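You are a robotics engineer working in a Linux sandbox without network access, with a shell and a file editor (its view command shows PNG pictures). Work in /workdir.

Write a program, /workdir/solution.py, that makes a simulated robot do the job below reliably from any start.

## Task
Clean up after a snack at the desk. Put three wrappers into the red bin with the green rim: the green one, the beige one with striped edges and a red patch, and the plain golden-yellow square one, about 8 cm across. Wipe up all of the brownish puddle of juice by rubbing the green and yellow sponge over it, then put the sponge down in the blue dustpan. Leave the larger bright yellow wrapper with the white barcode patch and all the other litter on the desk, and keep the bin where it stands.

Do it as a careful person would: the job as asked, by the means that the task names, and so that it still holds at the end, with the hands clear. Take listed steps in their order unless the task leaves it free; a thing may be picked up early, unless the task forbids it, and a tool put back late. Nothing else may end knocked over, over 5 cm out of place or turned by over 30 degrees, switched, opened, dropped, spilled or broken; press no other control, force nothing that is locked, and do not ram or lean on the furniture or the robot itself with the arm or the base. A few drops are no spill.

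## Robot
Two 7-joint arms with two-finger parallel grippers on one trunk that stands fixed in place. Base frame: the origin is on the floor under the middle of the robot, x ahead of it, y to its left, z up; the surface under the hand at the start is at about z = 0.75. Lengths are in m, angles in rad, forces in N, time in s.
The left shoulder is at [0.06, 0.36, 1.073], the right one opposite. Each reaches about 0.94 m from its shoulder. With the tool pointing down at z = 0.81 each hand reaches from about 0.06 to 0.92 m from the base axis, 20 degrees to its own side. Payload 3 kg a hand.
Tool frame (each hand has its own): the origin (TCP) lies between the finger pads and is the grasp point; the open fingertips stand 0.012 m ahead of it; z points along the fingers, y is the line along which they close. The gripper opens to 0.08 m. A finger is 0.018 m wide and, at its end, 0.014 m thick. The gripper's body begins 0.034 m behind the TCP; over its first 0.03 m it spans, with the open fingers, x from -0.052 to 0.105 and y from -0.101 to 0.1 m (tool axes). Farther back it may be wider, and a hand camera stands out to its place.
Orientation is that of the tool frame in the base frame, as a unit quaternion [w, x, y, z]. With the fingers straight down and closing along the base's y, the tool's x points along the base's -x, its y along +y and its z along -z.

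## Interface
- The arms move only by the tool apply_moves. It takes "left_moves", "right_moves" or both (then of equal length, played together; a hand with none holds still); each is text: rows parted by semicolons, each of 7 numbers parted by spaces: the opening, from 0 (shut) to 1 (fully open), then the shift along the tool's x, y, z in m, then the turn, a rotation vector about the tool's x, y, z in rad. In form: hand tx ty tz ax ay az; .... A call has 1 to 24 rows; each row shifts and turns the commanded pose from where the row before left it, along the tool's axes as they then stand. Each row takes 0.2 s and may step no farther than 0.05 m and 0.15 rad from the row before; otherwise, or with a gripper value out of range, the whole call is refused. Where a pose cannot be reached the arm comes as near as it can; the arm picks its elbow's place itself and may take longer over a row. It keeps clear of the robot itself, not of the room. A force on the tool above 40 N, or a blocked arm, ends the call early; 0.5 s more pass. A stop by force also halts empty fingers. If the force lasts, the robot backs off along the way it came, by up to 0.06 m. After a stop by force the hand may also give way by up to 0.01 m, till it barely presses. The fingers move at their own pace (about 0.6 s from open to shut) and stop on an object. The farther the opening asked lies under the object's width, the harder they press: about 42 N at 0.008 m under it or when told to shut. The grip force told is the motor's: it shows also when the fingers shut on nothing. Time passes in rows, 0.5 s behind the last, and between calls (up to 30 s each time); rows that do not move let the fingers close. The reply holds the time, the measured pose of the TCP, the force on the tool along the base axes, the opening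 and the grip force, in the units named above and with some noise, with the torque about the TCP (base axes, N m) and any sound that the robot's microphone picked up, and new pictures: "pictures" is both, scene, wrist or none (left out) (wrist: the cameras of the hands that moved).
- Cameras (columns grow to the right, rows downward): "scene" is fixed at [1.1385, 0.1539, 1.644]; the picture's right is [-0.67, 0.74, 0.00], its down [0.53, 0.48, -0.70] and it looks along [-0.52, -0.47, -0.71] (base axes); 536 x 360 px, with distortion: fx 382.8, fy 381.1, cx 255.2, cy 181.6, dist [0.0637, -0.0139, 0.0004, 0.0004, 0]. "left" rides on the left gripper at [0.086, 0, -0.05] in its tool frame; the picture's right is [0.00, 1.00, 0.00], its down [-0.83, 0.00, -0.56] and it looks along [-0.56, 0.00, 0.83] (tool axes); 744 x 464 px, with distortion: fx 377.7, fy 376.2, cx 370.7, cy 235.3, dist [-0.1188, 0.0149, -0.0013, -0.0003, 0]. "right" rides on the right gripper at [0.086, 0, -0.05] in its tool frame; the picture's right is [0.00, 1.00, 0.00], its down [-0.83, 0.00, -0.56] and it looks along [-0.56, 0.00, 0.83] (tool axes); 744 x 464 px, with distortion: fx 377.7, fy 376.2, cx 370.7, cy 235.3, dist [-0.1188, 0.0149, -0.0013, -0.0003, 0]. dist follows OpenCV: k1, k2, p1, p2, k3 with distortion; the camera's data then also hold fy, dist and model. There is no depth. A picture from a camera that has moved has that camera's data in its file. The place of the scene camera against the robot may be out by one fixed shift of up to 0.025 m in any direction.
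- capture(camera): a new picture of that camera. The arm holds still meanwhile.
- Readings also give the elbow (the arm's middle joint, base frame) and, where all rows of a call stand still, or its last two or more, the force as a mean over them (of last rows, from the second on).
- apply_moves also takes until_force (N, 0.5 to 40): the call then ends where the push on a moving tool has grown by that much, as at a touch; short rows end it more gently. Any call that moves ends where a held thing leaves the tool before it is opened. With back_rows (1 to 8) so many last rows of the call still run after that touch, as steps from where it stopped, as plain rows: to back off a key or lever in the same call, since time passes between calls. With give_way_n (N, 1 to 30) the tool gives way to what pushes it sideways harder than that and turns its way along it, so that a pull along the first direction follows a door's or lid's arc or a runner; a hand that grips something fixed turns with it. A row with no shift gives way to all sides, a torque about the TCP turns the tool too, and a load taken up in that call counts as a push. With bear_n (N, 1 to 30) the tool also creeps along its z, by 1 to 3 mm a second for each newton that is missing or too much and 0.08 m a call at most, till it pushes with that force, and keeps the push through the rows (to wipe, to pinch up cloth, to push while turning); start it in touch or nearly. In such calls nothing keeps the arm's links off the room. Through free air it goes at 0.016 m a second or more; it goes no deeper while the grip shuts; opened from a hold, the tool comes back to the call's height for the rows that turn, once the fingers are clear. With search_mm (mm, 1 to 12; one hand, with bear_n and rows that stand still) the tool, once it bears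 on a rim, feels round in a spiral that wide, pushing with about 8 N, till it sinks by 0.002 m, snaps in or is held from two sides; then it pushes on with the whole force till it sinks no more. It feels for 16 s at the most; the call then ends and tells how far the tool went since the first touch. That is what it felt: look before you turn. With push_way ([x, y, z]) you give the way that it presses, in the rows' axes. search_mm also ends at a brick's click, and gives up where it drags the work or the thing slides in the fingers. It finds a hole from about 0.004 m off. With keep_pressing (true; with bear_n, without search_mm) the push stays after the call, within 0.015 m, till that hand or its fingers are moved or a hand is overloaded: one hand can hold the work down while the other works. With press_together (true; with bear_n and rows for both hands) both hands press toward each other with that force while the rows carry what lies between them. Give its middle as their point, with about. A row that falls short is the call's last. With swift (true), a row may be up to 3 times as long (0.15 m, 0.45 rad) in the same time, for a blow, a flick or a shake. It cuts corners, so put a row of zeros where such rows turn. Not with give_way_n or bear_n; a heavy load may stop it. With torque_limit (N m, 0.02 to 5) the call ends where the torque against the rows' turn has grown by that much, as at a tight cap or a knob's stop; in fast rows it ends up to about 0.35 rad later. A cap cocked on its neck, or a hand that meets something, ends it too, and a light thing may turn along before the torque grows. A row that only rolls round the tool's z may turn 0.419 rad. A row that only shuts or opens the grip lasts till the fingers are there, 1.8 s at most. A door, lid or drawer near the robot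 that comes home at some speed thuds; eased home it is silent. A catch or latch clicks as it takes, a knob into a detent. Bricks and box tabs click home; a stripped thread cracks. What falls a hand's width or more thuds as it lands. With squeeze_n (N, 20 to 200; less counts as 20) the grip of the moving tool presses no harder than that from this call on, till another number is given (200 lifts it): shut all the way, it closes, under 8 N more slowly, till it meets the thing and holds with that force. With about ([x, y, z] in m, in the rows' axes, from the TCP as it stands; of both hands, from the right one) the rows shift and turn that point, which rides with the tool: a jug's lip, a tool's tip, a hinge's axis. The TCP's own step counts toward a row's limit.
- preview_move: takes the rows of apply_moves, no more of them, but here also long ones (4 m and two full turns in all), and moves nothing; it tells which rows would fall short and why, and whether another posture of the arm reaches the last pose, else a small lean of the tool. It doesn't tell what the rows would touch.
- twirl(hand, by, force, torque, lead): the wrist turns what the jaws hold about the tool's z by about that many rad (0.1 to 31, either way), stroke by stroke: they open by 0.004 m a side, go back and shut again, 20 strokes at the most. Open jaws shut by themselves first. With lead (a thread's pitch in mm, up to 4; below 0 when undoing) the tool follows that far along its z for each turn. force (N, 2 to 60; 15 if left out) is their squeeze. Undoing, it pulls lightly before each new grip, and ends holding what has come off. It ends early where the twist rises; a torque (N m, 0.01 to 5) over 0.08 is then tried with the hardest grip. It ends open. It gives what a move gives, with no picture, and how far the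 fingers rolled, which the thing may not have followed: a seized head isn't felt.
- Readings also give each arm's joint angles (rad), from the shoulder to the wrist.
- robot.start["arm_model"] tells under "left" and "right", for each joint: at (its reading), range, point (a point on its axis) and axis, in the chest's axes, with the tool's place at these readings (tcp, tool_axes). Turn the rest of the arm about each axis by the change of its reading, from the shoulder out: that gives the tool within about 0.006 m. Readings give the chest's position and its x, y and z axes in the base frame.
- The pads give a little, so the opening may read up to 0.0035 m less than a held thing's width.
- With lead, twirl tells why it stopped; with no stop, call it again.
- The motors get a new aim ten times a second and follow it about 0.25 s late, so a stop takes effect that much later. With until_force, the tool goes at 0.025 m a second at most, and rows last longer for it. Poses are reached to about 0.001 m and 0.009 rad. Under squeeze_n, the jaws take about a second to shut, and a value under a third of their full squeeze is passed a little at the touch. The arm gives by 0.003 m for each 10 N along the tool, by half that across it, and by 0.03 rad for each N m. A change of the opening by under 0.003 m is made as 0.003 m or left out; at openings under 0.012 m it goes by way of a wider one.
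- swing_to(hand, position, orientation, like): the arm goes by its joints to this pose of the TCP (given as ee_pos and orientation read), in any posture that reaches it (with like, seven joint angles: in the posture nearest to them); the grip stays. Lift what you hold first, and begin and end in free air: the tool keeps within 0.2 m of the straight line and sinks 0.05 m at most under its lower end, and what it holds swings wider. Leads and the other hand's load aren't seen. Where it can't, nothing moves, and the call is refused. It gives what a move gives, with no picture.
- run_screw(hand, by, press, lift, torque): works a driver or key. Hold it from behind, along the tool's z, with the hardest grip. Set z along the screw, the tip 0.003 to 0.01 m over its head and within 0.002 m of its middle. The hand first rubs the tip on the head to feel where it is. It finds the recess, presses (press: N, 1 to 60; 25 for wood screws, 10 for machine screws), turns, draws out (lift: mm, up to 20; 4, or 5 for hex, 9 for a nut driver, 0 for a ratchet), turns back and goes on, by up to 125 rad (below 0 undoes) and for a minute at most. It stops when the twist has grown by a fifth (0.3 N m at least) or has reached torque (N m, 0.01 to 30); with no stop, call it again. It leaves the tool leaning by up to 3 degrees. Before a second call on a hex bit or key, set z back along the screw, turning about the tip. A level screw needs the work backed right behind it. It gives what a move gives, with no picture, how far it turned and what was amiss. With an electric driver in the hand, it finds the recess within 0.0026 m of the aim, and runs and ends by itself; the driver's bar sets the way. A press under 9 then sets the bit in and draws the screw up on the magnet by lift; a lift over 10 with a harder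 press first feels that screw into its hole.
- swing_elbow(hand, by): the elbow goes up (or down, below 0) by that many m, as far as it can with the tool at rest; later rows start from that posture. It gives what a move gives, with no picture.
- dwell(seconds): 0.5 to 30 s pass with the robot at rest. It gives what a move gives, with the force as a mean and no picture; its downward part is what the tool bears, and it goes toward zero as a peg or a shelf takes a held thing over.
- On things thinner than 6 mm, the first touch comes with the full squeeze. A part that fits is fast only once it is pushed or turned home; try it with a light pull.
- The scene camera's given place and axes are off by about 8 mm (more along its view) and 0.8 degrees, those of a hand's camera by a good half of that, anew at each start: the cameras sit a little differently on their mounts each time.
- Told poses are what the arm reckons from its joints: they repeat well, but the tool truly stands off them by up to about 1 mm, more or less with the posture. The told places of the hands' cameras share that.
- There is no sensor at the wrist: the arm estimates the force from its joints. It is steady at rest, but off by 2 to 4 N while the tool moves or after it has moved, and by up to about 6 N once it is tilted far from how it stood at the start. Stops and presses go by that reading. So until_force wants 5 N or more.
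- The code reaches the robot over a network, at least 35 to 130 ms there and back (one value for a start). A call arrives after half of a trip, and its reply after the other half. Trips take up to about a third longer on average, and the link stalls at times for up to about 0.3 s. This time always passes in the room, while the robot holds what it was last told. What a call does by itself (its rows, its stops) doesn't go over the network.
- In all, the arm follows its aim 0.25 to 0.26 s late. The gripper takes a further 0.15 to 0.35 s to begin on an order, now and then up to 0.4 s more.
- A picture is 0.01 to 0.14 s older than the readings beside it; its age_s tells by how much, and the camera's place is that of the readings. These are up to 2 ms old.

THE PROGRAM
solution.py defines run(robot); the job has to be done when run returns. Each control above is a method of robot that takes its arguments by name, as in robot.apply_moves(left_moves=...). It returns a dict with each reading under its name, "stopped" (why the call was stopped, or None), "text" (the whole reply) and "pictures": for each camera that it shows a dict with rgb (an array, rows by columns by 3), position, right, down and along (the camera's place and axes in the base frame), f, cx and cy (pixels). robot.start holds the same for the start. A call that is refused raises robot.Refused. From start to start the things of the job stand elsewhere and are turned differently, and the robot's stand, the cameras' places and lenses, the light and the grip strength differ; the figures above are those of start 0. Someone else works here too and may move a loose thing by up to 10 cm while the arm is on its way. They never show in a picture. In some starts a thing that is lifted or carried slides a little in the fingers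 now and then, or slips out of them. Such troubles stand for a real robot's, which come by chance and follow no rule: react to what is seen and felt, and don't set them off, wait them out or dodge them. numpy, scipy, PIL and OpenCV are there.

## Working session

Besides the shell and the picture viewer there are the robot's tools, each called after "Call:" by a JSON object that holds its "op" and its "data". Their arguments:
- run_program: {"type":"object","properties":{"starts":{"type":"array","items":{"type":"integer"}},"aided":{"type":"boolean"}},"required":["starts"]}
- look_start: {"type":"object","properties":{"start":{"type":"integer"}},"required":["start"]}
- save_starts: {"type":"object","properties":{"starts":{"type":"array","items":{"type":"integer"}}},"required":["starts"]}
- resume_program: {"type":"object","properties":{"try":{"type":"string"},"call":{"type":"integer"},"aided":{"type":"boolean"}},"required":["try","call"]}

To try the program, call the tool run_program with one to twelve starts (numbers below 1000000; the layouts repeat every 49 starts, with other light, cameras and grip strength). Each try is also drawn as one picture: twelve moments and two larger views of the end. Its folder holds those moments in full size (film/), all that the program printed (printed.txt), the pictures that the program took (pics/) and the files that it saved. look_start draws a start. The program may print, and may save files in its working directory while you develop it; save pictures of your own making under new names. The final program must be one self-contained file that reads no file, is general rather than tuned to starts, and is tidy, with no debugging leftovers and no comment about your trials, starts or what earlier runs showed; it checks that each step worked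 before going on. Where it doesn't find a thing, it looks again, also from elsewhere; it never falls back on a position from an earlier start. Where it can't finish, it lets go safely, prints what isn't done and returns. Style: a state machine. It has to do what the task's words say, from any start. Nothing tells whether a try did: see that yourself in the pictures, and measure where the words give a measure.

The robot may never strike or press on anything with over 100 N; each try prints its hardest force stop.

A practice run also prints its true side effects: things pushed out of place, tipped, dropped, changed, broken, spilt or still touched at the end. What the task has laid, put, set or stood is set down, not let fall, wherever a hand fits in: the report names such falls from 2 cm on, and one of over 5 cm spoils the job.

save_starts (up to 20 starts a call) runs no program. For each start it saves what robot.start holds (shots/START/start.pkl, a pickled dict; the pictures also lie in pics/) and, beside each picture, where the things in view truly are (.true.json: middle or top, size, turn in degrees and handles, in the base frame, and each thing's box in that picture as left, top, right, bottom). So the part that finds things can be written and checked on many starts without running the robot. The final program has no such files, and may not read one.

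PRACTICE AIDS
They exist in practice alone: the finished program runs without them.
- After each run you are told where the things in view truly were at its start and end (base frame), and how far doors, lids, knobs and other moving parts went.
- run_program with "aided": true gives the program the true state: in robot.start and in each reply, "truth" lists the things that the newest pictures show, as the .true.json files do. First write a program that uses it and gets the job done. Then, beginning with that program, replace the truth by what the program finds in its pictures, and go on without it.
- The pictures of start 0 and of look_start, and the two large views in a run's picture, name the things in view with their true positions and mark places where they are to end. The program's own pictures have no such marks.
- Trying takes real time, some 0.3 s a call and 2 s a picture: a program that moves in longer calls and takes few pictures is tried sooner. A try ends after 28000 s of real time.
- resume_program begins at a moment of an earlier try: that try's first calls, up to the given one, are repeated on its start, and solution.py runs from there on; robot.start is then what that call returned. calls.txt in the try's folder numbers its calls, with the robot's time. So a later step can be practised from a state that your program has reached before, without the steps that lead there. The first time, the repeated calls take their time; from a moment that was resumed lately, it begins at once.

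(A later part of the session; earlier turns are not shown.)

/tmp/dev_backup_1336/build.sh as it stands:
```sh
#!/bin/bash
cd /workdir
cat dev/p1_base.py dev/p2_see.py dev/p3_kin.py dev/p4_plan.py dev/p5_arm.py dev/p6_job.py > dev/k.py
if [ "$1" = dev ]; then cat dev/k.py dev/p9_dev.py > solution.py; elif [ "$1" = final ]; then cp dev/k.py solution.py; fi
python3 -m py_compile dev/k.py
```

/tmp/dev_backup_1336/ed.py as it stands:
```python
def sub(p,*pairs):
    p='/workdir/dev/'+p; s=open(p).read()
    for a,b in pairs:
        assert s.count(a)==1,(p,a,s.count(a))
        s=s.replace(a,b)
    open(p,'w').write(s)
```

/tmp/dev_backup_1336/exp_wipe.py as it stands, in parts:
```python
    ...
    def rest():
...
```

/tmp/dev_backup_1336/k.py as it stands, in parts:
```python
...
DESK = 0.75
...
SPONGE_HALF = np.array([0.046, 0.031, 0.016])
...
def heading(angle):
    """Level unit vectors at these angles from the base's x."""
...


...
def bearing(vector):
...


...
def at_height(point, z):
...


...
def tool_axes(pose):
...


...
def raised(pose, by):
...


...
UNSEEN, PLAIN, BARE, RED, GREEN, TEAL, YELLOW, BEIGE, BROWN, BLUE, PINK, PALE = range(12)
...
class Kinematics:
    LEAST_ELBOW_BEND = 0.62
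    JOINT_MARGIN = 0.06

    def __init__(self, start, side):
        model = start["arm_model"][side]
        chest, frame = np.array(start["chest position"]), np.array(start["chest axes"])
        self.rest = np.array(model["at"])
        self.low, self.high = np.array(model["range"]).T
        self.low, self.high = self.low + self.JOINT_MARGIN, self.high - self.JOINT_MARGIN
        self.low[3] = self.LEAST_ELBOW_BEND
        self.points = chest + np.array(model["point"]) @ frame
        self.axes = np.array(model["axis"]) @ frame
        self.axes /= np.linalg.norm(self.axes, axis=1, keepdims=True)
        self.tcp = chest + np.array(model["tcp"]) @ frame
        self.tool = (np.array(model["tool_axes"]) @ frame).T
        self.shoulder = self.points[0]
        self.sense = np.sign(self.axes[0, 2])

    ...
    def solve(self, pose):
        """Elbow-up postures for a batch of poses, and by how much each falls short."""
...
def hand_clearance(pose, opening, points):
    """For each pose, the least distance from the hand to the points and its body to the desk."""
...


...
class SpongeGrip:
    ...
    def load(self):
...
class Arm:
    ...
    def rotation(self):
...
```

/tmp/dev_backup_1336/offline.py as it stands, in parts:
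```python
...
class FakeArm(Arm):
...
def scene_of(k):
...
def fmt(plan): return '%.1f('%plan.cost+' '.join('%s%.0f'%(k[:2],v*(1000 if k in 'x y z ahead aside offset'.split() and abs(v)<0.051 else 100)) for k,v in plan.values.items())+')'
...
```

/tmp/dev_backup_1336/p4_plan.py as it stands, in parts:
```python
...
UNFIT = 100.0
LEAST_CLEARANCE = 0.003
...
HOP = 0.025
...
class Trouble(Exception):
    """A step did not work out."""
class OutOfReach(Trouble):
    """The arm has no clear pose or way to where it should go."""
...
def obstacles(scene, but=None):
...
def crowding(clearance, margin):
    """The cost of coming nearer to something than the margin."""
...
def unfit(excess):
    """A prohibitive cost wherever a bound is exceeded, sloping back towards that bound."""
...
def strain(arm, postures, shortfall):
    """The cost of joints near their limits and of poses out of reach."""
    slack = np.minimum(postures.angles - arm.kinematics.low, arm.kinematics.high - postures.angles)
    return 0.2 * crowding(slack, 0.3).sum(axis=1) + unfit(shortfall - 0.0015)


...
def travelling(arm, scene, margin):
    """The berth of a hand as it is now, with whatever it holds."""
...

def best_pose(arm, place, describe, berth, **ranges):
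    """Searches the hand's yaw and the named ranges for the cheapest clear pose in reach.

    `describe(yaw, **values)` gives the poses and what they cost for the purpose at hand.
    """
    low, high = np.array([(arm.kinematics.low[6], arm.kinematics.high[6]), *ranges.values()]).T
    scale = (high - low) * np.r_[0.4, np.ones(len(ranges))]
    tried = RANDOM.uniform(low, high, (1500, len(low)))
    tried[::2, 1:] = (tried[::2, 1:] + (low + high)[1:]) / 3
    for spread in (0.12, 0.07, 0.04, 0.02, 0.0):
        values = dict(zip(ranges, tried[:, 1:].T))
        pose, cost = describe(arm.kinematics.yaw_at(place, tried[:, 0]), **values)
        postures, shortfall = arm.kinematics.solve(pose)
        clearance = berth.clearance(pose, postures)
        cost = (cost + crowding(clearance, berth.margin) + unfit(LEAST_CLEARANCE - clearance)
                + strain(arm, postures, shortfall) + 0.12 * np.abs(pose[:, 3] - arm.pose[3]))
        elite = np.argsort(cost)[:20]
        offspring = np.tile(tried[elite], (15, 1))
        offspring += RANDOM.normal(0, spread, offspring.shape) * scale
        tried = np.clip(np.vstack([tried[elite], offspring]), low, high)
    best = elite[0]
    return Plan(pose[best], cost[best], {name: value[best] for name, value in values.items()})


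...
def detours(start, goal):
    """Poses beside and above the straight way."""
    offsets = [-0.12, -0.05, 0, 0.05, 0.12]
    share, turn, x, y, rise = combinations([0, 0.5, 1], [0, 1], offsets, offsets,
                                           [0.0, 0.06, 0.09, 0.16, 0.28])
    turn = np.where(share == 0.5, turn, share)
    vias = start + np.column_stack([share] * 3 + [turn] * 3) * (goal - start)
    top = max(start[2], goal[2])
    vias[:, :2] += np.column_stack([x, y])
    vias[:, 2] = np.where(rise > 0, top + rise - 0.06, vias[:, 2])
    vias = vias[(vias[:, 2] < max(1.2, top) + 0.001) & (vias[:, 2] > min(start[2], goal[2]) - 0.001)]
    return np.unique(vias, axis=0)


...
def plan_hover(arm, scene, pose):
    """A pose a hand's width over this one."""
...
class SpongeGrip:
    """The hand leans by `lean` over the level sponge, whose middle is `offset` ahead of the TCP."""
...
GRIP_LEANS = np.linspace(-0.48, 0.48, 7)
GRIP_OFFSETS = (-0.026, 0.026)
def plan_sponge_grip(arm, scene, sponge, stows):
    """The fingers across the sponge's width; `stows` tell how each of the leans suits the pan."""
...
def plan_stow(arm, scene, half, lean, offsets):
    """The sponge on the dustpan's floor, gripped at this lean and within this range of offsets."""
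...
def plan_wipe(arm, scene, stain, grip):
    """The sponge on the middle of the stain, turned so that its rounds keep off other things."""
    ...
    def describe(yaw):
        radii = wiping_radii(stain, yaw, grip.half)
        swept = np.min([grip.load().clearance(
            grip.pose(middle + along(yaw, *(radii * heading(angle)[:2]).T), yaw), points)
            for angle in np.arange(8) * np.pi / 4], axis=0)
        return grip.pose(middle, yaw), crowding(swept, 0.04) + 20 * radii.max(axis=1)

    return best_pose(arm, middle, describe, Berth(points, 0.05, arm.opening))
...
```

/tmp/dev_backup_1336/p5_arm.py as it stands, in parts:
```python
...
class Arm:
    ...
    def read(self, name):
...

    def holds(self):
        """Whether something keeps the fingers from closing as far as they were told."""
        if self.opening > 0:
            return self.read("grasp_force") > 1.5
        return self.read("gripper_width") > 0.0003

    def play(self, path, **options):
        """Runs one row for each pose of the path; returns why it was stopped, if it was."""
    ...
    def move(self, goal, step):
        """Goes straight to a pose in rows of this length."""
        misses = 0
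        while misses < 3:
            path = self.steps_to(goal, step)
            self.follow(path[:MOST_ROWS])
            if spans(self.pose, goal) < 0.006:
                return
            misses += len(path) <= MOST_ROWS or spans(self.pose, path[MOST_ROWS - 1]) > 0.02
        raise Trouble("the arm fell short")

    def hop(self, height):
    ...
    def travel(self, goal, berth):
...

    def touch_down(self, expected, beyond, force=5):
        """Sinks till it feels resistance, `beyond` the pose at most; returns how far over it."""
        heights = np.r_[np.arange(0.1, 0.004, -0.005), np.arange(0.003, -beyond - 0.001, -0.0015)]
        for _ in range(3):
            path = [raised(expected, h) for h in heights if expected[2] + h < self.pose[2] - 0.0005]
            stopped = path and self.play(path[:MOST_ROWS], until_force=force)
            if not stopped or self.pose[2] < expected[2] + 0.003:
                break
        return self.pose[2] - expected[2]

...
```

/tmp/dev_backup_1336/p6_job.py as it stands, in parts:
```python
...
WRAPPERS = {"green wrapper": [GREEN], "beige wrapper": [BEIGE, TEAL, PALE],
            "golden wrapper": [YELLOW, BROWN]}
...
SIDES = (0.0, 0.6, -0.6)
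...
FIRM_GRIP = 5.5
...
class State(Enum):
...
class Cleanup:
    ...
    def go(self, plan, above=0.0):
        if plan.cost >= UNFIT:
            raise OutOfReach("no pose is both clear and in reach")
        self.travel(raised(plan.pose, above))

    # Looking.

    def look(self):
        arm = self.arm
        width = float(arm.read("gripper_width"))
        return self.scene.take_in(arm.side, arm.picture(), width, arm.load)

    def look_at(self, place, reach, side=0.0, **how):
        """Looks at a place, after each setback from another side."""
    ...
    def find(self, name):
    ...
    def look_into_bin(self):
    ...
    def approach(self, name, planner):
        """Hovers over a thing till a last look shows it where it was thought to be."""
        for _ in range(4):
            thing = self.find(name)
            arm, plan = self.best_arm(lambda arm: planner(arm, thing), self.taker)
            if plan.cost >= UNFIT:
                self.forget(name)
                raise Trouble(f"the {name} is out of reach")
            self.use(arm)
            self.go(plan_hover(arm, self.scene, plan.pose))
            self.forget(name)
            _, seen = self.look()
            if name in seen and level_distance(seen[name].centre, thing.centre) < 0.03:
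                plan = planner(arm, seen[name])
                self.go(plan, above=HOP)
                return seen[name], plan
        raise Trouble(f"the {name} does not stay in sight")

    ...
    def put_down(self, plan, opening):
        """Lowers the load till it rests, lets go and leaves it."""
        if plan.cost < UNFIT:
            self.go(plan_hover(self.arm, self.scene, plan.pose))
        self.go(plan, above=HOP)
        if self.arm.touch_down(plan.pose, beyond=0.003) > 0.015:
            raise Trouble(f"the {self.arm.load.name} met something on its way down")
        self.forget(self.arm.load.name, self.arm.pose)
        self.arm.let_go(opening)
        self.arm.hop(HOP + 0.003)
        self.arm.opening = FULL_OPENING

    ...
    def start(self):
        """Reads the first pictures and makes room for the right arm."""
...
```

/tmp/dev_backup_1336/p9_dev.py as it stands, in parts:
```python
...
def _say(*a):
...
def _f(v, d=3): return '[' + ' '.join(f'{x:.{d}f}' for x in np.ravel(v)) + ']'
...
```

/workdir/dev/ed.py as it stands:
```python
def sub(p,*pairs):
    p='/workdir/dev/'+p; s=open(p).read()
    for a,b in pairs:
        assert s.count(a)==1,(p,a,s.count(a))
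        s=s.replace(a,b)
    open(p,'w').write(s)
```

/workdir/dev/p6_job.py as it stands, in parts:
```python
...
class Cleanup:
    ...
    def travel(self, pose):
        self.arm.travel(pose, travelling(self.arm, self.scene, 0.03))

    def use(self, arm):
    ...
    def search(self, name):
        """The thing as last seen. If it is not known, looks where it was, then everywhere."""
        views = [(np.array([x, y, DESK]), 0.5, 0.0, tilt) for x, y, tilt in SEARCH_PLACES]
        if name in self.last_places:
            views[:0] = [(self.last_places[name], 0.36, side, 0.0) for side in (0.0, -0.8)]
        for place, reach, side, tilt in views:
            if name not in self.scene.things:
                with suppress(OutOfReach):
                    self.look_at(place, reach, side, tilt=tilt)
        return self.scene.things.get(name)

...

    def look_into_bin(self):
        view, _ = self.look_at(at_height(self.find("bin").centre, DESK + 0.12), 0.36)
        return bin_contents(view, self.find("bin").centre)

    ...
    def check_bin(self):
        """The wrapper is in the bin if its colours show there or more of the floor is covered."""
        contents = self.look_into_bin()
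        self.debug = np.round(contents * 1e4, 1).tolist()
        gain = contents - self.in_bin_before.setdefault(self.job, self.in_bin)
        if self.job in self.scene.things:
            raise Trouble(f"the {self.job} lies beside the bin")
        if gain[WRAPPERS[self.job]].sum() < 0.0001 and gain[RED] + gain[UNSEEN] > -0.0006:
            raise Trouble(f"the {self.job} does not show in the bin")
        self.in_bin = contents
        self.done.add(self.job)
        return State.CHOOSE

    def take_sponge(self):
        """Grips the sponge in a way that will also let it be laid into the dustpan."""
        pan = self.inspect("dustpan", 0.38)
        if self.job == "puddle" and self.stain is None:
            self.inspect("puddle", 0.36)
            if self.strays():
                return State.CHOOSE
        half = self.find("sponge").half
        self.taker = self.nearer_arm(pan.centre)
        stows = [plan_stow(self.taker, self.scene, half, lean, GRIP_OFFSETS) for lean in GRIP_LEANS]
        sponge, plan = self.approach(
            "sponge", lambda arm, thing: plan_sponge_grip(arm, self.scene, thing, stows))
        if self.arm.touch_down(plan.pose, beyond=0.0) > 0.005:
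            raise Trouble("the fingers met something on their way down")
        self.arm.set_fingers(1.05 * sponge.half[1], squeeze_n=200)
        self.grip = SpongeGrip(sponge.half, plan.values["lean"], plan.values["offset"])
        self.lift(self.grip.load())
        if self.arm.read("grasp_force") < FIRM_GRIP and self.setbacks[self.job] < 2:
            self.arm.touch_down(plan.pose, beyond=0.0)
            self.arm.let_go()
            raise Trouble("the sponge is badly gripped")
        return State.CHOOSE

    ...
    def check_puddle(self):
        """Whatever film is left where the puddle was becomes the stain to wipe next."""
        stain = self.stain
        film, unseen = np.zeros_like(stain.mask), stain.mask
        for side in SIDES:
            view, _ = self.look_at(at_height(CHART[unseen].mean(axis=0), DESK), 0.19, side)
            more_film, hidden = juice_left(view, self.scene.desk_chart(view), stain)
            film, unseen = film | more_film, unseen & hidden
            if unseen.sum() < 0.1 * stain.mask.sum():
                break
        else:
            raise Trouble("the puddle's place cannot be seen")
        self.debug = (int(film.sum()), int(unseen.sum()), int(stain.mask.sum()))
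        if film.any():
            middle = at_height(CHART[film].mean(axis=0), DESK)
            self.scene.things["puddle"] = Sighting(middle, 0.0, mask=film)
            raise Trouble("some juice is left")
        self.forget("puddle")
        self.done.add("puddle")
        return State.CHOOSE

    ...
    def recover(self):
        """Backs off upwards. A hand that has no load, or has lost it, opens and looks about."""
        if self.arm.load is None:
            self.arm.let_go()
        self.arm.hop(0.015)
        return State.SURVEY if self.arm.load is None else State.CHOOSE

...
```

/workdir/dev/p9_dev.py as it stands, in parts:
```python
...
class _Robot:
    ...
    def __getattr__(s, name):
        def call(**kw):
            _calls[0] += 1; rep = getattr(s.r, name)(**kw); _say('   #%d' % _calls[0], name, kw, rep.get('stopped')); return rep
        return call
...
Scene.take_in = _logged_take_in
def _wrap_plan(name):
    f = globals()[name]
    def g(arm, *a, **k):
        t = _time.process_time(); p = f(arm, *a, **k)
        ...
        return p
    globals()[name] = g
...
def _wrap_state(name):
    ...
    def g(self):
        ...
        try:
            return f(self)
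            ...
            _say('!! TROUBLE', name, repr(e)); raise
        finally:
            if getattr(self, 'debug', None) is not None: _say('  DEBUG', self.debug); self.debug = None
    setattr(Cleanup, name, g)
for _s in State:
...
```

```bash
cd /workdir/dev; cat > /tmp/e1.py <<'E'
import sys; sys.path.insert(0,'/workdir/dev')
from ed import sub
sub('p4_plan.py',
('''    """The cost of joints near their limits and of poses out of reach."""
    slack = np.minimum(postures.angles - arm.kinematics.low, arm.kinematics.high - postures.angles)
    return 0.2 * crowding(slack, 0.3).sum(axis=1) + unfit(shortfall - 0.0015)
''','''    """The cost of joints near their limits, of a wrist that may flip and of poses out of reach."""
    angles = postures.angles
    slack = np.minimum(angles - arm.kinematics.low, arm.kinematics.high - angles)
    twist = np.maximum(0.4 - angles[:, 5], 0) * angles[:, 4] ** 2
    return 0.2 * crowding(slack, 0.3).sum(axis=1) + 5 * twist + unfit(shortfall - 0.0015)
'''),
('''def best_pose(arm, place''','''def headroom(arm, scene):
    """How far, up to a little over a hop, the hand can rise without nearing what is above it."""
    rises, points = np.linspace(0, HOP + 0.005, 7), obstacles(scene, but="sponge")
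    pose = np.array([raised(arm.pose, rise) for rise in rises])
    clearance = hand_clearance(pose, arm.opening, points[points[:, 2] > arm.pose[2] + 0.02])
    clear = clearance >= min(clearance[0] - 0.001, LEAST_CLEARANCE)
    return rises[np.logical_and.accumulate(clear)].max()


def best_pose(arm, place'''),
('''    vias = vias[(vias[:, 2] < max(1.2, top) + 0.001) & (vias[:, 2] > min(start[2], goal[2]) - 0.001)]
    return np.unique(vias, axis=0)
''','''    bottom, ceiling = min(start[2], goal[2]) - 0.001, max(1.2, top) + 0.001
    return np.unique(vias[(vias[:, 2] > bottom) & (vias[:, 2] < ceiling)], axis=0)
'''))
sub('p5_arm.py',
('''    def holds(self):
        """Whether something keeps the fingers from closing as far as they were told."""
        if self.opening > 0:
            return self.read("grasp_force") > 1.5
''','''    def flipped(self):
        """Whether the wrist has turned over, which leaves its joints little room."""
        return abs(self.read("joint angles")[4]) > np.pi / 2

    def presses(self, force):
        """Whether the fingers press this hard; a lower reading is taken again at rest."""
        if self.read("grasp_force") < force:
            self.play([self.pose] * 3)
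        return self.read("grasp_force") >= force

    def holds(self):
        """Whether something keeps the fingers from closing as far as they were told."""
        if self.opening > 0:
            return self.presses(1.5)
'''),
('''        raise Trouble("the arm fell short")
''','''        raise OutOfReach("the arm fell short")
'''),
('''    def touch_down(self, expected''','''    def swing(self, goal):
        """Goes by the joints to a pose in free air, which brings back the usual posture."""
        postures, _ = self.kinematics.solve(goal[None])
        orientation = np.roll(Rotation.from_matrix(tool_axes(goal)).as_quat(), 1)
        self.reading = self.robot.swing_to(hand=self.side, position=goal[:3].tolist(),
                                           orientation=orientation.tolist(),
                                           like=postures.angles[0].tolist())

    def touch_down(self, expected'''))
sub('p6_job.py',
('''        self.arm.travel(pose, travelling(self.arm, self.scene, 0.03))
''','''        """Goes to a pose; where that fails, once more from higher up."""
        arm, berth = self.arm, travelling(self.arm, self.scene, 0.03)
        try:
            arm.travel(pose, berth)
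        except OutOfReach:
            above = plan_hover(arm, self.scene, arm.pose)
            if above.cost >= UNFIT:
                raise
            if arm.flipped():
                arm.swing(above.pose)
            else:
                arm.travel(above.pose, berth)
            arm.travel(pose, berth)
'''),
('''    def look_into_bin(self):
        view, _ = self.look_at(at_height(self.find("bin").centre, DESK + 0.12), 0.36)
''','''    def look_into_bin(self, side=0.0):
        view, _ = self.look_at(at_height(self.find("bin").centre, DESK + 0.12), 0.36, side)
'''),
('''        contents = self.look_into_bin()
        self.debug = np.round(contents * 1e4, 1).tolist()
        gain = contents - self.in_bin_before.setdefault(self.job, self.in_bin)
        if self.job in self.scene.things:
            raise Trouble(f"the {self.job} lies beside the bin")
        if gain[WRAPPERS[self.job]].sum() < 0.0001 and gain[RED] + gain[UNSEEN] > -0.0006:
            raise Trouble(f"the {self.job} does not show in the bin")
        self.in_bin = contents
        self.done.add(self.job)
        return State.CHOOSE
''','''        before = self.in_bin_before.setdefault(self.job, self.in_bin)
        for side in SIDES:
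            contents = self.look_into_bin(side)
            if self.job in self.scene.things:
                raise Trouble(f"the {self.job} lies beside the bin")
            gain = contents - before
            covered = side == 0 and gain[RED] + gain[UNSEEN] < -0.0006
            if covered or gain[WRAPPERS[self.job]].sum() > 0.0001:
                self.in_bin = contents
                self.done.add(self.job)
                return State.CHOOSE
        raise Trouble(f"the {self.job} does not show in the bin")
'''),
('''        if self.arm.read("grasp_force") < FIRM_GRIP and self.setbacks[self.job] < 2:
''','''        if self.setbacks[self.job] < 2 and not self.arm.presses(FIRM_GRIP):
'''),
('''        self.debug = (int(film.sum()), int(unseen.sum()), int(stain.mask.sum()))
''',''),
('''        self.arm.hop(0.015)
''','''        with suppress(OutOfReach):
            self.arm.hop(headroom(self.arm, self.scene))
'''))
sub('p9_dev.py',
('''def _wrap_plan(name):''','''_bc, _jl = bin_contents, juice_left
def bin_contents(*a):
    c = _bc(*a); _say('  DEBUG', np.round(c * 1e4, 1).tolist()); return c
def juice_left(view, labels, stain):
    f, h = _jl(view, labels, stain); _say('  DEBUG', (int(f.sum()), int(h.sum()), int(stain.mask.sum()))); return f, h
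def _wrap_plan(name):'''),
('''        finally:
            if getattr(self, 'debug', None) is not None: _say('  DEBUG', self.debug); self.debug = None
''',''),
("_say('   #%d' % _calls[0], name, kw, rep.get('stopped'))","_say('   #%d' % _calls[0], name, kw, rep.get('stopped'), _f(rep[kw['hand'] + '_ee_pos']), _f(rep[kw['hand'] + '_joint angles'], 1))"))
E
python3 /tmp/e1.py && ./build.sh dev && cat ends.py && cat > /tmp/w1.py <<'E'
import sys; sys.argv=['x']; sys.path.insert(0,'dev')
from offline import *
np.set_printoptions(suppress=True,precision=2,linewidth=170)
for k in (28,42,20,25,17,15,6,27,45,7):
    sc=scene_of(k); a=FakeArm(R,'right'); a.pose=a.rest
    S=[plan_stow(a,sc,SPONGE_HALF,l,GRIP_OFFSETS) for l in GRIP_LEANS]
    g=plan_sponge_grip(a,sc,sc.things['sponge'],S); a.pose=g.pose; a.opening=0.033
    grip=SpongeGrip(SPONGE_HALF,g.values['lean'],g.values['offset'])
    w=plan_wipe(a,sc,sc.things['puddle'],grip)
    print(k,fmt(g),g.pose[:4],a.kinematics.solve(g.pose[None])[0].angles[0][4:],'wipe %.1f'%w.cost,w.pose[:4],a.kinematics.solve(w.pose[None])[0].angles[0][2:])
E
cd ..; python3 /tmp/w1.py
```

```text
"""Montage of each try's last bin look, puddle look and dustpan look."""
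import sys,glob,re; sys.path.insert(0,'dev')
import cv2,numpy as np
from looks import looks; from mont import montage
ims=[];lab=[]
for r in sorted(glob.glob('runs/%s_*'%sys.argv[1])):
    L=looks(r)
    for st,crop in (('CHECK_BIN',np.s_[60:360,222:522]),('CHECK_PUDDLE',np.s_[0:300,222:522]),('CHECK_DUSTPAN',np.s_[85:385,222:522])):
        c=[l for l in L if l['state'].startswith(st)]
        ims.append(np.clip(cv2.imread(c[-1]['file'])[crop]*1.25,0,255).astype(np.uint8) if c else np.zeros((300,300,3),np.uint8)); lab.append(r.split('start')[1] if st=='CHECK_BIN' else '')
montage(ims,'view/a.png',9,0.62,lab)
28 0.8(le32 of5 ro-0) [ 0.57 -0.17  0.78 -1.62] [0.18 0.63 1.99] wipe 1.5 [ 0.39 -0.23  0.78 -1.28] [-0.82  2.77 -0.13  0.19  1.99]
42 0.4(le31 of18 ro0) [ 0.55 -0.14  0.78 -0.3 ] [-0.43  0.07  1.22] wipe 1.4 [ 0.41 -0.23  0.78  3.73] [-0.02  2.57 -0.11  0.57 -3.25]
20 0.1(le16 of8 ro1) [ 0.52 -0.23  0.78  0.29] [ 0.04  0.02 -0.05] wipe 1.2 [ 0.4  -0.28  0.78  3.64] [-0.03  2.74 -0.12  0.32 -3.3 ]
25 3.4(le34 of14 ro-5) [ 0.5  -0.23  0.78  0.86] [ 0.36 -0.25 -1.03] wipe 1.4 [ 0.36 -0.23  0.78  3.73] [-0.01  2.71 -0.1   0.53 -3.21]
17 0.7(le19 of6 ro-5) [ 0.54 -0.27  0.78  0.71] [ 0.14  0.   -0.68] wipe 1.2 [ 0.4  -0.28  0.78  3.66] [-0.03  2.73 -0.14  0.36 -3.3 ]
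15 0.5(le18 of3 ro-2) [ 0.52 -0.23  0.78  0.6 ] [ 0.12  0.   -0.45] wipe 1.1 [ 0.4  -0.23  0.78  3.73] [-0.02  2.7  -0.1   0.36 -3.27]
6 4.4(le31 of11 ro-22) [0.73 0.11 0.78 1.7 ] [ 0.12  0.54 -1.25] wipe 1.0 [0.59 0.06 0.78 0.59] [-0.04  1.91 -0.03  0.17  0.13]
27 0.3(le16 of11 ro-0) [ 0.47 -0.16  0.78  2.11] [ 0.34  0.29 -1.99] wipe 1.1 [ 0.36 -0.23  0.78  3.72] [-0.02  2.83 -0.08  0.27 -3.22]
45 0.1(le3 of0 ro-2) [ 0.5  -0.2   0.78  0.27] [-0.05  0.22  0.13] wipe 1.4 [ 0.35 -0.24  0.78  0.59] [ 0.04  2.96  0.04 -0.06 -0.21]
7 0.0(le0 of1 ro0) [ 0.47 -0.2   0.78  0.29] [0.01 0.21 0.07] wipe 1.3 [ 0.35 -0.23  0.78 -1.11] [-0.02  2.95 -0.02 -0.    1.54]
```

```bash
cd /workdir/dev; cat > /tmp/e2.py <<'E'
import sys; sys.path.insert(0,'/workdir/dev')
from ed import sub
sub('p4_plan.py',
('''        return grip.pose(middle, yaw), crowding(swept, 0.04) + 20 * radii.max(axis=1)
''','''        return grip.pose(middle, yaw), (crowding(swept, 0.04) + 20 * radii.max(axis=1)
                                        + 0.2 * np.abs(yaw - arm.pose[3]))
'''))
sub('p6_job.py',
('''        self.travel(raised(plan.pose, above))
''','''        self.travel(raised(plan.pose, above))

    def carry_to(self, plan):
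        """Brings the load from above to a hop over the planned pose."""
        if plan.cost < UNFIT:
            self.go(plan_hover(self.arm, self.scene, plan.pose))
        self.go(plan, above=HOP)
'''),
('''        if plan.cost < UNFIT:
            self.go(plan_hover(self.arm, self.scene, plan.pose))
        self.go(plan, above=HOP)
        if self.arm.touch_down(plan.pose, beyond=0.003)''','''        self.carry_to(plan)
        if self.arm.touch_down(plan.pose, beyond=0.003)'''),
('''        self.go(plan, above=HOP)
        squash''','''        self.carry_to(plan)
        squash'''))
E
python3 /tmp/e2.py && ./build.sh dev; cd ..; python3 /tmp/w1.py
```

```text
28 0.8(le32 of5 ro-0) [ 0.57 -0.17  0.78 -1.62] [0.18 0.63 1.99] wipe 1.5 [ 0.39 -0.23  0.78 -1.3 ] [-0.81  2.77 -0.11  0.19  1.99]
42 0.4(le31 of18 ro0) [ 0.55 -0.14  0.78 -0.3 ] [-0.43  0.07  1.22] wipe 1.7 [ 0.39 -0.22  0.78 -1.28] [-0.8   2.77 -0.09  0.2   1.98]
20 0.1(le16 of8 ro1) [ 0.52 -0.23  0.78  0.29] [ 0.04  0.02 -0.05] wipe 1.4 [ 0.39 -0.29  0.78  0.31] [ 0.09  2.95  0.04 -0.24 -0.14]
25 3.4(le34 of14 ro-5) [ 0.5  -0.23  0.78  0.86] [ 0.36 -0.25 -1.03] wipe 1.9 [ 0.36 -0.24  0.78  2.51] [ 0.09  2.77  0.65  0.43 -2.8 ]
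17 0.7(le19 of6 ro-5) [ 0.54 -0.27  0.78  0.71] [ 0.14  0.   -0.68] wipe 1.5 [ 0.39 -0.29  0.78  0.51] [ 0.35  2.95  0.14 -0.27 -0.48]
15 0.5(le18 of3 ro-2) [ 0.52 -0.23  0.78  0.6 ] [ 0.12  0.   -0.45] wipe 1.2 [ 0.39 -0.24  0.78  0.54] [ 0.21  2.9   0.12 -0.22 -0.32]
6 4.4(le31 of11 ro-22) [0.73 0.11 0.78 1.7 ] [ 0.12  0.54 -1.25] wipe 1.2 [0.6  0.05 0.78 1.91] [ 0.22  1.71  0.27  0.57 -1.56]
27 0.3(le16 of11 ro-0) [ 0.47 -0.16  0.78  2.11] [ 0.34  0.29 -1.99] wipe 1.4 [ 0.36 -0.23  0.78  3.6 ] [-0.    2.83 -0.02  0.27 -3.16]
45 0.1(le3 of0 ro-2) [ 0.5  -0.2   0.78  0.27] [-0.05  0.22  0.13] wipe 1.4 [ 0.35 -0.24  0.78  0.41] [-0.    2.96 -0.   -0.06 -0.  ]
7 0.0(le0 of1 ro0) [ 0.47 -0.2   0.78  0.29] [0.01 0.21 0.07] wipe 1.4 [ 0.35 -0.24  0.78  0.43] [-0.    2.95 -0.   -0.01 -0.02]
```

```bash
cd /workdir/dev; cat > /tmp/e3.py <<'E'
import sys; sys.path.insert(0,'/workdir/dev')
from ed import sub
sub('p4_plan.py',
('''    """The cost of joints near their limits, of a wrist that may flip and of poses out of reach."""
    angles = postures.angles
    slack = np.minimum(angles - arm.kinematics.low, arm.kinematics.high - angles)
    twist = np.maximum(0.4 - angles[:, 5], 0) * angles[:, 4] ** 2
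    return 0.2 * crowding(slack, 0.3).sum(axis=1) + 5 * twist + unfit(shortfall - 0.0015)
''','''    """The cost of joints near their limits, of poses out of reach and of a wrist that may flip.

    A wrist that is nearly straight may flip when the hand leans out of the arm's plane.
    """
    angles, kinematics = postures.angles, arm.kinematics
    slack = np.minimum(angles - kinematics.low, kinematics.high - angles)
    across = heading(bearing(postures.joints[:, 5] - kinematics.shoulder) + np.pi / 2)
    sideways = (postures.rotation[:, :, 2] * across).sum(axis=1)
    return (0.2 * crowding(slack, 0.3).sum(axis=1) + unfit(shortfall - 0.0015)
            + 60 * np.maximum(0.45 - angles[:, 5], 0) * sideways ** 2)
'''))
E
python3 /tmp/e3.py && ./build.sh dev; cd ..; python3 /tmp/w1.py; python3 dev/offline.py s 1 9 11 14 21 22 31 36 39 40
```

```text
28 0.8(le32 of6 ro2) [ 0.57 -0.17  0.78 -1.6 ] [0.16 0.6  1.99] wipe 2.1 [ 0.4  -0.23  0.78 -1.65] [-0.85  2.7   0.27  0.36  2.01]
42 0.6(le11 of19 ro1) [ 0.55 -0.14  0.78 -0.31] [-0.11  0.25  0.86] wipe 1.4 [ 0.38 -0.22  0.78 -0.88] [-0.27  2.81 -0.59  0.06  1.81]
20 0.1(le16 of10 ro-1) [ 0.52 -0.23  0.78  0.31] [-0.02  0.02 -0.01] wipe 1.4 [ 0.39 -0.29  0.78  0.31] [ 0.09  2.95  0.04 -0.24 -0.14]
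25 3.6(le30 of12 ro-5) [ 0.5  -0.23  0.78  0.82] [ 0.32 -0.21 -0.91] wipe 1.1 [ 0.34 -0.24  0.78  0.8 ] [ 0.03  2.72  2.51  0.13 -2.79]
17 0.8(le18 of8 ro-5) [ 0.54 -0.27  0.78  0.7 ] [ 0.12  0.01 -0.65] wipe 1.4 [ 0.39 -0.29  0.78  0.74] [ 0.72  2.9   0.63 -0.23 -1.15]
15 0.5(le17 of1 ro-2) [ 0.52 -0.23  0.78  0.59] [ 0.1   0.01 -0.42] wipe 1.2 [ 0.4  -0.24  0.78  0.59] [ 0.25  2.89  0.15 -0.21 -0.4 ]
6 4.0(le48 of4 ro-11) [0.73 0.12 0.78 1.93] [ 0.27  0.83 -1.62] wipe 2.3 [0.59 0.06 0.78 0.67] [ 0.    1.96  0.   -0.08 -0.  ]
27 0.4(le8 of12 ro0) [ 0.45 -0.14  0.78 -1.03] [-0.18  0.25  1.73] wipe 1.6 [ 0.34 -0.23  0.78 -0.88] [-0.39  2.93 -0.61 -0.01  1.85]
45 0.1(le5 of-0 ro-1) [ 0.5  -0.2   0.78  0.27] [-0.03  0.2   0.12] wipe 1.4 [ 0.35 -0.23  0.78  0.39] [-0.01  2.97 -0.01 -0.08  0.03]
7 0.0(le0 of0 ro1) [ 0.47 -0.2   0.78  0.28] [0.01 0.22 0.09] wipe 1.3 [ 0.35 -0.24  0.78  0.43] [-0.    2.95 -0.   -0.   -0.02]
 1 stows 99 5 2 1 1 2 3 grip 2.7(le22 of12 ro-7) sk20 19/52 then 1.5(x-1 y-15 ti-3 ro-4 of12) 9/12 4.3s
 9 stows 2 1 1 0 0 1 2 grip 4.5(le-48 of-10 ro-12) sk19 10/77 then 1.9(x0 y1 ti-1 ro2 of-10) 13/99 3.8s
11 stows 2 1 1 1 0 1 3 grip 1.6(le-33 of-1 ro-4) sk12 25/76 then 1.1(x-7 y1 ti5 ro1 of-1) 10/29 4.4s
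14 stows 2 1 0 0 0 1 2 grip 0.2(le2 of3 ro1) sk0 19/99 then 0.2(x-1 y5 ti2 ro3 of3) 11/82 3.7s
21 stows 2 1 0 0 0 1 2 grip 0.0(le-0 of1 ro-1) sk-1 59/99 then 0.0(x-1 y2 ti-0 ro-0 of1) 12/76 3.5s
22 stows 3 2 2 4 2 2 3 grip 0.3(le16 of5 ro-2) sk0 49/99 then 2.5(x3 y21 ti14 ro6 of5) 8/85 3.5s
31 stows 2 1 0 0 0 1 1 grip 3.5(le35 of9 ro-7) sk-18 20/99 then 0.9(x0 y-1 ti-0 ro-0 of9) 21/34 3.9s
36 stows 2 1 0 0 0 1 2 grip 2.2(le-46 of-3 ro-5) sk9 20/81 then 1.6(x-0 y0 ti1 ro-1 of-3) 17/99 3.5s
39 stows 2 1 0 0 0 1 3 grip 2.5(le5 of1 ro-18) sk-2 15/99 then 0.1(x1 y1 ti2 ro0 of1) 12/37 4.0s
40 stows 8 99 99 5 2 3 3 grip 0.3(le16 of6 ro3) sk-0 51/99 then 2.3(x0 y-23 ti12 ro1 of6) 7/7 4.3s
```

```bash
cd /workdir/dev; cat > /tmp/e4.py <<'E'
import sys; sys.path.insert(0,'/workdir/dev')
from ed import sub
sub('p3_kin.py',
('''    LEAST_ELBOW_BEND = 0.62
''','''    LEAST_ELBOW_BEND = 0.62
    MOST_FOREARM_ROLL = 1.2
'''),
('''        self.low[3] = self.LEAST_ELBOW_BEND
''','''        self.low[3] = self.LEAST_ELBOW_BEND
        self.low[4], self.high[4] = -self.MOST_FOREARM_ROLL, self.MOST_FOREARM_ROLL
'''))
E
python3 /tmp/e4.py && ./build.sh dev; cd ..; python3 /tmp/w1.py; cat > /tmp/q2.py <<'E'
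import sys,glob,re,pickle; sys.path.insert(0,'dev')
from k import *
np.set_printoptions(suppress=True,precision=2,linewidth=170)
st=pickle.load(open('shots/0/start.pkl','rb')); K={s[0]:Kinematics(st,s) for s in ('left','right')}
for side in 'lr':
  rows=[]
  for f in sorted(glob.glob('runs/02[012]*/log.txt')+glob.glob('runs/019*/log.txt')):
    state=''
    for l in open(f):
        if re.match('[A-Z]',l): state=l.split()[0]
        m=re.match(r'   #(\d+) t\S+ %s n\d+ \[(.*?)\].* q \[(.*?)\]'%side,l)
        if m: rows.append((f[5:18],state,int(m[1]),np.array(m[2].split(),float),np.array(m[3].split(),float)))
  P=np.array([r[3] for r in rows]); M,s=K[side].solve(P)
  seen=set()
  for i in np.where(s>0.003)[0]:
    r=rows[i]
    if r[:2] not in seen: seen.add(r[:2]); print(side,r[0],r[1],r[3],M.angles[i],'%.3f'%s[i])
E
python3 /tmp/q2.py
```

```text
28 0.8(le32 of6 ro2) [ 0.57 -0.17  0.78 -1.6 ] [0.16 0.6  1.99] wipe 2.1 [ 0.4  -0.23  0.78 -1.65] [-0.85  2.7   0.27  0.36  2.01]
42 0.6(le11 of19 ro1) [ 0.55 -0.14  0.78 -0.31] [-0.11  0.25  0.86] wipe 1.4 [ 0.38 -0.22  0.78 -0.88] [-0.27  2.81 -0.59  0.06  1.81]
20 0.1(le16 of10 ro-1) [ 0.52 -0.23  0.78  0.31] [-0.02  0.02 -0.01] wipe 1.4 [ 0.39 -0.29  0.78  0.31] [ 0.09  2.95  0.04 -0.24 -0.14]
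25 3.6(le30 of12 ro-5) [ 0.5  -0.23  0.78  0.82] [ 0.32 -0.21 -0.91] wipe 1.8 [ 0.36 -0.23  0.78  3.57] [-0.    2.73 -0.01  0.49 -3.15]
17 0.8(le18 of8 ro-5) [ 0.54 -0.27  0.78  0.7 ] [ 0.12  0.01 -0.65] wipe 1.4 [ 0.39 -0.29  0.78  0.74] [ 0.72  2.9   0.63 -0.23 -1.15]
15 0.5(le17 of1 ro-2) [ 0.52 -0.23  0.78  0.59] [ 0.1   0.01 -0.42] wipe 1.2 [ 0.4  -0.24  0.78  0.59] [ 0.25  2.89  0.15 -0.21 -0.4 ]
6 4.0(le48 of4 ro-11) [0.73 0.12 0.78 1.93] [ 0.27  0.83 -1.62] wipe 2.3 [0.59 0.06 0.78 0.67] [ 0.    1.96  0.   -0.08 -0.  ]
27 0.4(le8 of12 ro0) [ 0.45 -0.14  0.78 -1.03] [-0.18  0.25  1.73] wipe 1.6 [ 0.34 -0.23  0.78 -0.88] [-0.39  2.93 -0.61 -0.01  1.85]
45 0.1(le5 of-0 ro-1) [ 0.5  -0.2   0.78  0.27] [-0.03  0.2   0.12] wipe 1.4 [ 0.35 -0.23  0.78  0.39] [-0.01  2.97 -0.01 -0.08  0.03]
7 0.0(le0 of0 ro1) [ 0.47 -0.2   0.78  0.28] [0.01 0.22 0.09] wipe 1.3 [ 0.35 -0.24  0.78  0.43] [-0.    2.95 -0.   -0.   -0.02]
r 022_start1985 WIPE [ 0.34 -0.24  0.8   0.79  0.25  0.25] [ 2.23 -0.62 -1.79  2.98  1.   -0.52 -1.5 ] 0.020
r 022_start1991 WIPE [ 0.35 -0.24  0.8   1.07  0.23  0.41] [ 2.03 -0.76 -1.7   2.96  1.16 -0.47 -2.03] 0.033
```

Call:
{"op": "run_program", "data": {"starts": [1988,1981,1966,1960,1964,1979,1983,1984,1986,1989,1990,1992]}}

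```text
start 1988: the program ran to its end; ended at 191 s after 88 calls; force stops 0; side effects: none; picture: runs/023_start1988/film.png
truly, at the start (base frame, m): toffee wrapper middle [0.329, -0.035, 0.757], turned 33.0 degrees; red bin middle [0.785, -0.234, 0.849], turned -86.0 degrees; pea snack wrapper middle [0.517, -0.045, 0.755], turned -138.0 degrees; cake wrapper middle [0.775, -0.002, 0.754], turned 54.0 degrees; sponge middle [0.569, -0.174, 0.766]; desk dustpan middle [0.867, -0.466, 0.778], turned 178.0 degrees; green bin ring middle [0.785, -0.234, 0.938], turned -86.0 degrees; pink star cap middle [0.978, -0.084, 0.994], turned -90.0 degrees; wafer wrapper middle [0.47, -0.393, 0.756], turned -39.0 degrees
truly, at the end (base frame, m): toffee wrapper middle [0.773, -0.212, 0.777]; red bin middle [0.785, -0.234, 0.849], turned -86.0 degrees; pea snack wrapper middle [0.811, -0.231, 0.759]; cake wrapper middle [0.787, -0.23, 0.765]; sponge middle [0.908, -0.47, 0.769], turned -169.0 degrees; desk dustpan middle [0.867, -0.466, 0.778], turned 178.0 degrees
t=191 calls=88 cpu=28

start 1981: the program ran to its end; ended at 185 s after 85 calls; force stops 0; side effects: none; picture: runs/023_start1981/film.png
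truly, at the start (base frame, m): toffee wrapper middle [0.43, 0.026, 0.757], turned 64.0 degrees; red bin middle [0.83, -0.262, 0.849], turned 86.0 degrees; pea snack wrapper middle [0.596, -0.05, 0.755], turned -132.0 degrees; cake wrapper middle [0.881, -0.072, 0.754], turned 180.0 degrees; sponge middle [0.598, -0.208, 0.766]; desk dustpan middle [0.851, -0.56, 0.778], turned 25.0 degrees
truly, at the end (base frame, m): toffee wrapper middle [0.814, -0.273, 0.775]; red bin middle [0.83, -0.262, 0.849], turned 86.0 degrees; pea snack wrapper middle [0.864, -0.267, 0.759]; cake wrapper middle [0.824, -0.259, 0.763]; sponge middle [0.797, -0.578, 0.769]; desk dustpan middle [0.851, -0.56, 0.778], turned 25.0 degrees
t=185 calls=85 cpu=28

start 1966: the program ran to its end; ended at 200 s after 85 calls; force stops 0; side effects: none; picture: runs/023_start1966/film.png
truly, at the start (base frame, m): toffee wrapper middle [0.632, 0.319, 0.757], turned -129.0 degrees; red bin middle [0.93, 0.05, 0.849], turned -90.0 degrees; pea snack wrapper middle [0.757, 0.301, 0.755], turned 36.0 degrees; cake wrapper middle [0.916, 0.251, 0.754], turned -158.0 degrees; sponge middle [0.724, 0.124, 0.766]; desk dustpan middle [0.956, -0.268, 0.778], turned -89.0 degrees
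truly, at the end (base frame, m): toffee wrapper middle [0.943, 0.019, 0.769]; red bin middle [0.93, 0.05, 0.849], turned -90.0 degrees; pea snack wrapper middle [0.949, 0.032, 0.758]; cake wrapper middle [0.931, 0.055, 0.764]; sponge middle [0.939, -0.212, 0.769], turned 11.0 degrees; desk dustpan middle [0.956, -0.268, 0.778], turned -89.0 degrees
t=200 calls=85 cpu=25

start 1960: the program ran to its end; ended at 195 s after 83 calls; force stops 0; side effects: none; picture: runs/023_start1960/film.png
truly, at the start (base frame, m): toffee wrapper middle [0.423, -0.122, 0.757], turned 123.0 degrees; red bin middle [0.771, -0.288, 0.849], turned -87.0 degrees; pea snack wrapper middle [0.553, -0.055, 0.755], turned 21.0 degrees; cake wrapper middle [0.794, -0.048, 0.754], turned 105.0 degrees; sponge middle [0.555, -0.18, 0.766]; desk dustpan middle [0.788, -0.571, 0.778], turned 128.0 degrees; green bin ring middle [0.771, -0.288, 0.938], turned -87.0 degrees
truly, at the end (base frame, m): toffee wrapper middle [0.815, -0.288, 0.781]; red bin middle [0.771, -0.288, 0.849], turned -87.0 degrees; pea snack wrapper middle [0.803, -0.299, 0.758]; cake wrapper middle [0.762, -0.29, 0.763]; sponge middle [0.812, -0.614, 0.769], turned 130.0 degrees; desk dustpan middle [0.788, -0.571, 0.778], turned 128.0 degrees
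t=195 calls=83 cpu=27

start 1964: the program ran to its end; ended at 195 s after 85 calls; force stops 0; side effects: none; picture: runs/023_start1964/film.png
truly, at the start (base frame, m): toffee wrapper middle [0.297, -0.1, 0.757], turned 31.0 degrees; red bin middle [0.73, -0.25, 0.849], turned -90.0 degrees; pea snack wrapper middle [0.516, -0.063, 0.755], turned -134.0 degrees; cake wrapper middle [0.703, -0.065, 0.754], turned 170.0 degrees; sponge middle [0.538, -0.186, 0.766]; desk dustpan middle [0.856, -0.527, 0.778], turned 56.0 degrees; green bin ring middle [0.73, -0.25, 0.938], turned -90.0 degrees
truly, at the end (base frame, m): toffee wrapper middle [0.731, -0.238, 0.781]; red bin middle [0.73, -0.25, 0.849], turned -90.0 degrees; pea snack wrapper middle [0.745, -0.256, 0.758]; cake wrapper middle [0.727, -0.249, 0.763]; sponge middle [0.821, -0.563, 0.769], turned -139.0 degrees; desk dustpan middle [0.856, -0.527, 0.778], turned 56.0 degrees
t=195 calls=85 cpu=26

start 1979: the program ran to its end; ended at 199 s after 89 calls; force stops 0; side effects: none; picture: runs/023_start1979/film.png
truly, at the start (base frame, m): toffee wrapper middle [0.402, -0.151, 0.757], turned -122.0 degrees; red bin middle [0.765, -0.281, 0.849], turned -93.0 degrees; pea snack wrapper middle [0.609, -0.016, 0.755], turned -166.0 degrees; cake wrapper middle [0.761, -0.028, 0.754], turned -175.0 degrees; sponge middle [0.567, -0.2, 0.766]; desk dustpan middle [0.902, -0.581, 0.778], turned -33.0 degrees
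truly, at the end (base frame, m): toffee wrapper middle [0.779, -0.269, 0.776]; red bin middle [0.765, -0.281, 0.849], turned -93.0 degrees; pea snack wrapper middle [0.8, -0.272, 0.758]; cake wrapper middle [0.759, -0.277, 0.761]; sponge middle [0.85, -0.557, 0.769], turned 170.0 degrees; desk dustpan middle [0.902, -0.581, 0.778], turned -33.0 degrees
t=199 calls=89 cpu=27

start 1983: the program ran to its end; ended at 184 s after 86 calls; force stops 1, the hardest at 40 N; side effects: none; picture: runs/023_start1983/film.png
truly, at the start (base frame, m): toffee wrapper middle [0.326, -0.106, 0.757], turned -87.0 degrees; red bin middle [0.715, -0.248, 0.849], turned 20.0 degrees; pea snack wrapper middle [0.617, -0.008, 0.755], turned -49.0 degrees; cake wrapper middle [0.832, 0.005, 0.754], turned -55.0 degrees; sponge middle [0.442, -0.099, 0.766]; desk dustpan middle [0.784, -0.515, 0.778], turned 10.0 degrees; green bin ring middle [0.715, -0.248, 0.938], turned 20.0 degrees; wafer wrapper middle [0.47, -0.393, 0.756], turned -39.0 degrees
truly, at the end (base frame, m): toffee wrapper middle [0.711, -0.252, 0.782]; red bin middle [0.715, -0.248, 0.849], turned 20.0 degrees; pea snack wrapper middle [0.722, -0.245, 0.758]; cake wrapper middle [0.721, -0.258, 0.766]; sponge middle [0.731, -0.523, 0.769], turned 3.0 degrees; desk dustpan middle [0.784, -0.515, 0.778], turned 10.0 degrees
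t=184 calls=86 cpu=26

start 1984: the program ran to its end; ended at 193 s after 84 calls; force stops 0; side effects: none; picture: runs/023_start1984/film.png
truly, at the start (base frame, m): toffee wrapper middle [0.359, -0.121, 0.757], turned -32.0 degrees; red bin middle [0.78, -0.25, 0.849], turned -90.0 degrees; pea snack wrapper middle [0.499, 0.024, 0.755], turned -119.0 degrees; cake wrapper middle [0.796, 0.014, 0.754], turned -81.0 degrees; sponge middle [0.519, -0.113, 0.766]; desk dustpan middle [0.852, -0.551, 0.778], turned -86.0 degrees; green bin ring middle [0.78, -0.25, 0.938], turned -90.0 degrees; wafer wrapper middle [0.52, -0.393, 0.756], turned -39.0 degrees
truly, at the end (base frame, m): toffee wrapper middle [0.773, -0.261, 0.785]; red bin middle [0.78, -0.25, 0.849], turned -90.0 degrees; pea snack wrapper middle [0.77, -0.215, 0.76]; cake wrapper middle [0.788, -0.27, 0.765]; sponge middle [0.839, -0.498, 0.769]; desk dustpan middle [0.852, -0.551, 0.778], turned -86.0 degrees
t=193 calls=84 cpu=26

start 1986: the program ran to its end; ended at 180 s after 84 calls; force stops 0; side effects: none; picture: runs/023_start1986/film.png
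truly, at the start (base frame, m): toffee wrapper middle [0.375, -0.026, 0.757], turned 9.0 degrees; red bin middle [0.757, -0.26, 0.849], turned 89.0 degrees; pea snack wrapper middle [0.52, -0.019, 0.755], turned 75.0 degrees; cake wrapper middle [0.795, -0.026, 0.754], turned -71.0 degrees; sponge middle [0.516, -0.155, 0.766]; desk dustpan middle [0.792, -0.545, 0.778], turned -33.0 degrees
truly, at the end (base frame, m): toffee wrapper middle [0.767, -0.272, 0.784]; red bin middle [0.757, -0.26, 0.849], turned 89.0 degrees; pea snack wrapper middle [0.744, -0.239, 0.757]; cake wrapper middle [0.771, -0.266, 0.763]; sponge middle [0.745, -0.52, 0.769], turned 156.0 degrees; desk dustpan middle [0.792, -0.545, 0.778], turned -33.0 degrees
t=180 calls=84 cpu=27

start 1989: the program ran to its end; ended at 193 s after 84 calls; force stops 0; side effects: none; picture: runs/023_start1989/film.png
truly, at the start (base frame, m): toffee wrapper middle [0.421, -0.028, 0.757], turned -160.0 degrees; red bin middle [0.758, -0.264, 0.849], turned -176.0 degrees; pea snack wrapper middle [0.658, 0.019, 0.755], turned 64.0 degrees; cake wrapper middle [0.855, -0.038, 0.754], turned -111.0 degrees; sponge middle [0.576, -0.23, 0.766]; desk dustpan middle [0.837, -0.516, 0.778], turned -163.0 degrees; green bin ring middle [0.758, -0.264, 0.938], turned -176.0 degrees
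truly, at the end (base frame, m): red bin middle [0.758, -0.264, 0.849], turned -176.0 degrees; pea snack wrapper middle [0.722, -0.261, 0.758]; cake wrapper middle [0.754, -0.27, 0.762]; sponge middle [0.88, -0.503, 0.769], turned 24.0 degrees; desk dustpan middle [0.837, -0.516, 0.778], turned -163.0 degrees
t=193 calls=84 cpu=27

start 1990: the program ran to its end; ended at 191 s after 86 calls; force stops 0; side effects: none; picture: runs/023_start1990/film.png
truly, at the start (base frame, m): toffee wrapper middle [0.325, -0.076, 0.757], turned -56.0 degrees; red bin middle [0.68, -0.25, 0.849], turned -90.0 degrees; pea snack wrapper middle [0.542, -0.077, 0.755], turned -27.0 degrees; cake wrapper middle [0.75, 0.015, 0.754], turned -166.0 degrees; sponge middle [0.46, -0.213, 0.766]; desk dustpan middle [0.741, -0.571, 0.778], turned 17.0 degrees; green bin ring middle [0.68, -0.25, 0.938], turned -90.0 degrees
truly, at the end (base frame, m): red bin middle [0.68, -0.25, 0.849], turned -90.0 degrees; pea snack wrapper middle [0.69, -0.258, 0.758]; cake wrapper middle [0.674, -0.247, 0.765]; sponge middle [0.691, -0.582, 0.769], turned -165.0 degrees; desk dustpan middle [0.741, -0.571, 0.778], turned 17.0 degrees; green bin ring middle [0.68, -0.25, 0.938], turned -90.0 degrees; wafer wrapper middle [0.42, -0.393, 0.756], turned -39.0 degrees
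t=191 calls=86 cpu=27

start 1992: the program ran to its end; ended at 186 s after 85 calls; force stops 0; side effects: none; picture: runs/023_start1992/film.png
truly, at the start (base frame, m): toffee wrapper middle [0.466, 0.026, 0.757], turned 77.0 degrees; red bin middle [0.754, -0.242, 0.849], turned 16.0 degrees; pea snack wrapper middle [0.595, 0.016, 0.755], turned 124.0 degrees; cake wrapper middle [0.742, 0.013, 0.754], turned 37.0 degrees; sponge middle [0.53, -0.19, 0.766]; desk dustpan middle [0.785, -0.606, 0.778], turned 74.0 degrees; green bin ring middle [0.754, -0.242, 0.938], turned 16.0 degrees
truly, at the end (base frame, m): toffee wrapper middle [0.751, -0.233, 0.769]; red bin middle [0.754, -0.242, 0.849], turned 16.0 degrees; pea snack wrapper middle [0.728, -0.252, 0.758]; cake wrapper middle [0.76, -0.239, 0.762]; sponge middle [0.768, -0.658, 0.769]; desk dustpan middle [0.785, -0.606, 0.778], turned 74.0 degrees
t=186 calls=85 cpu=25
```

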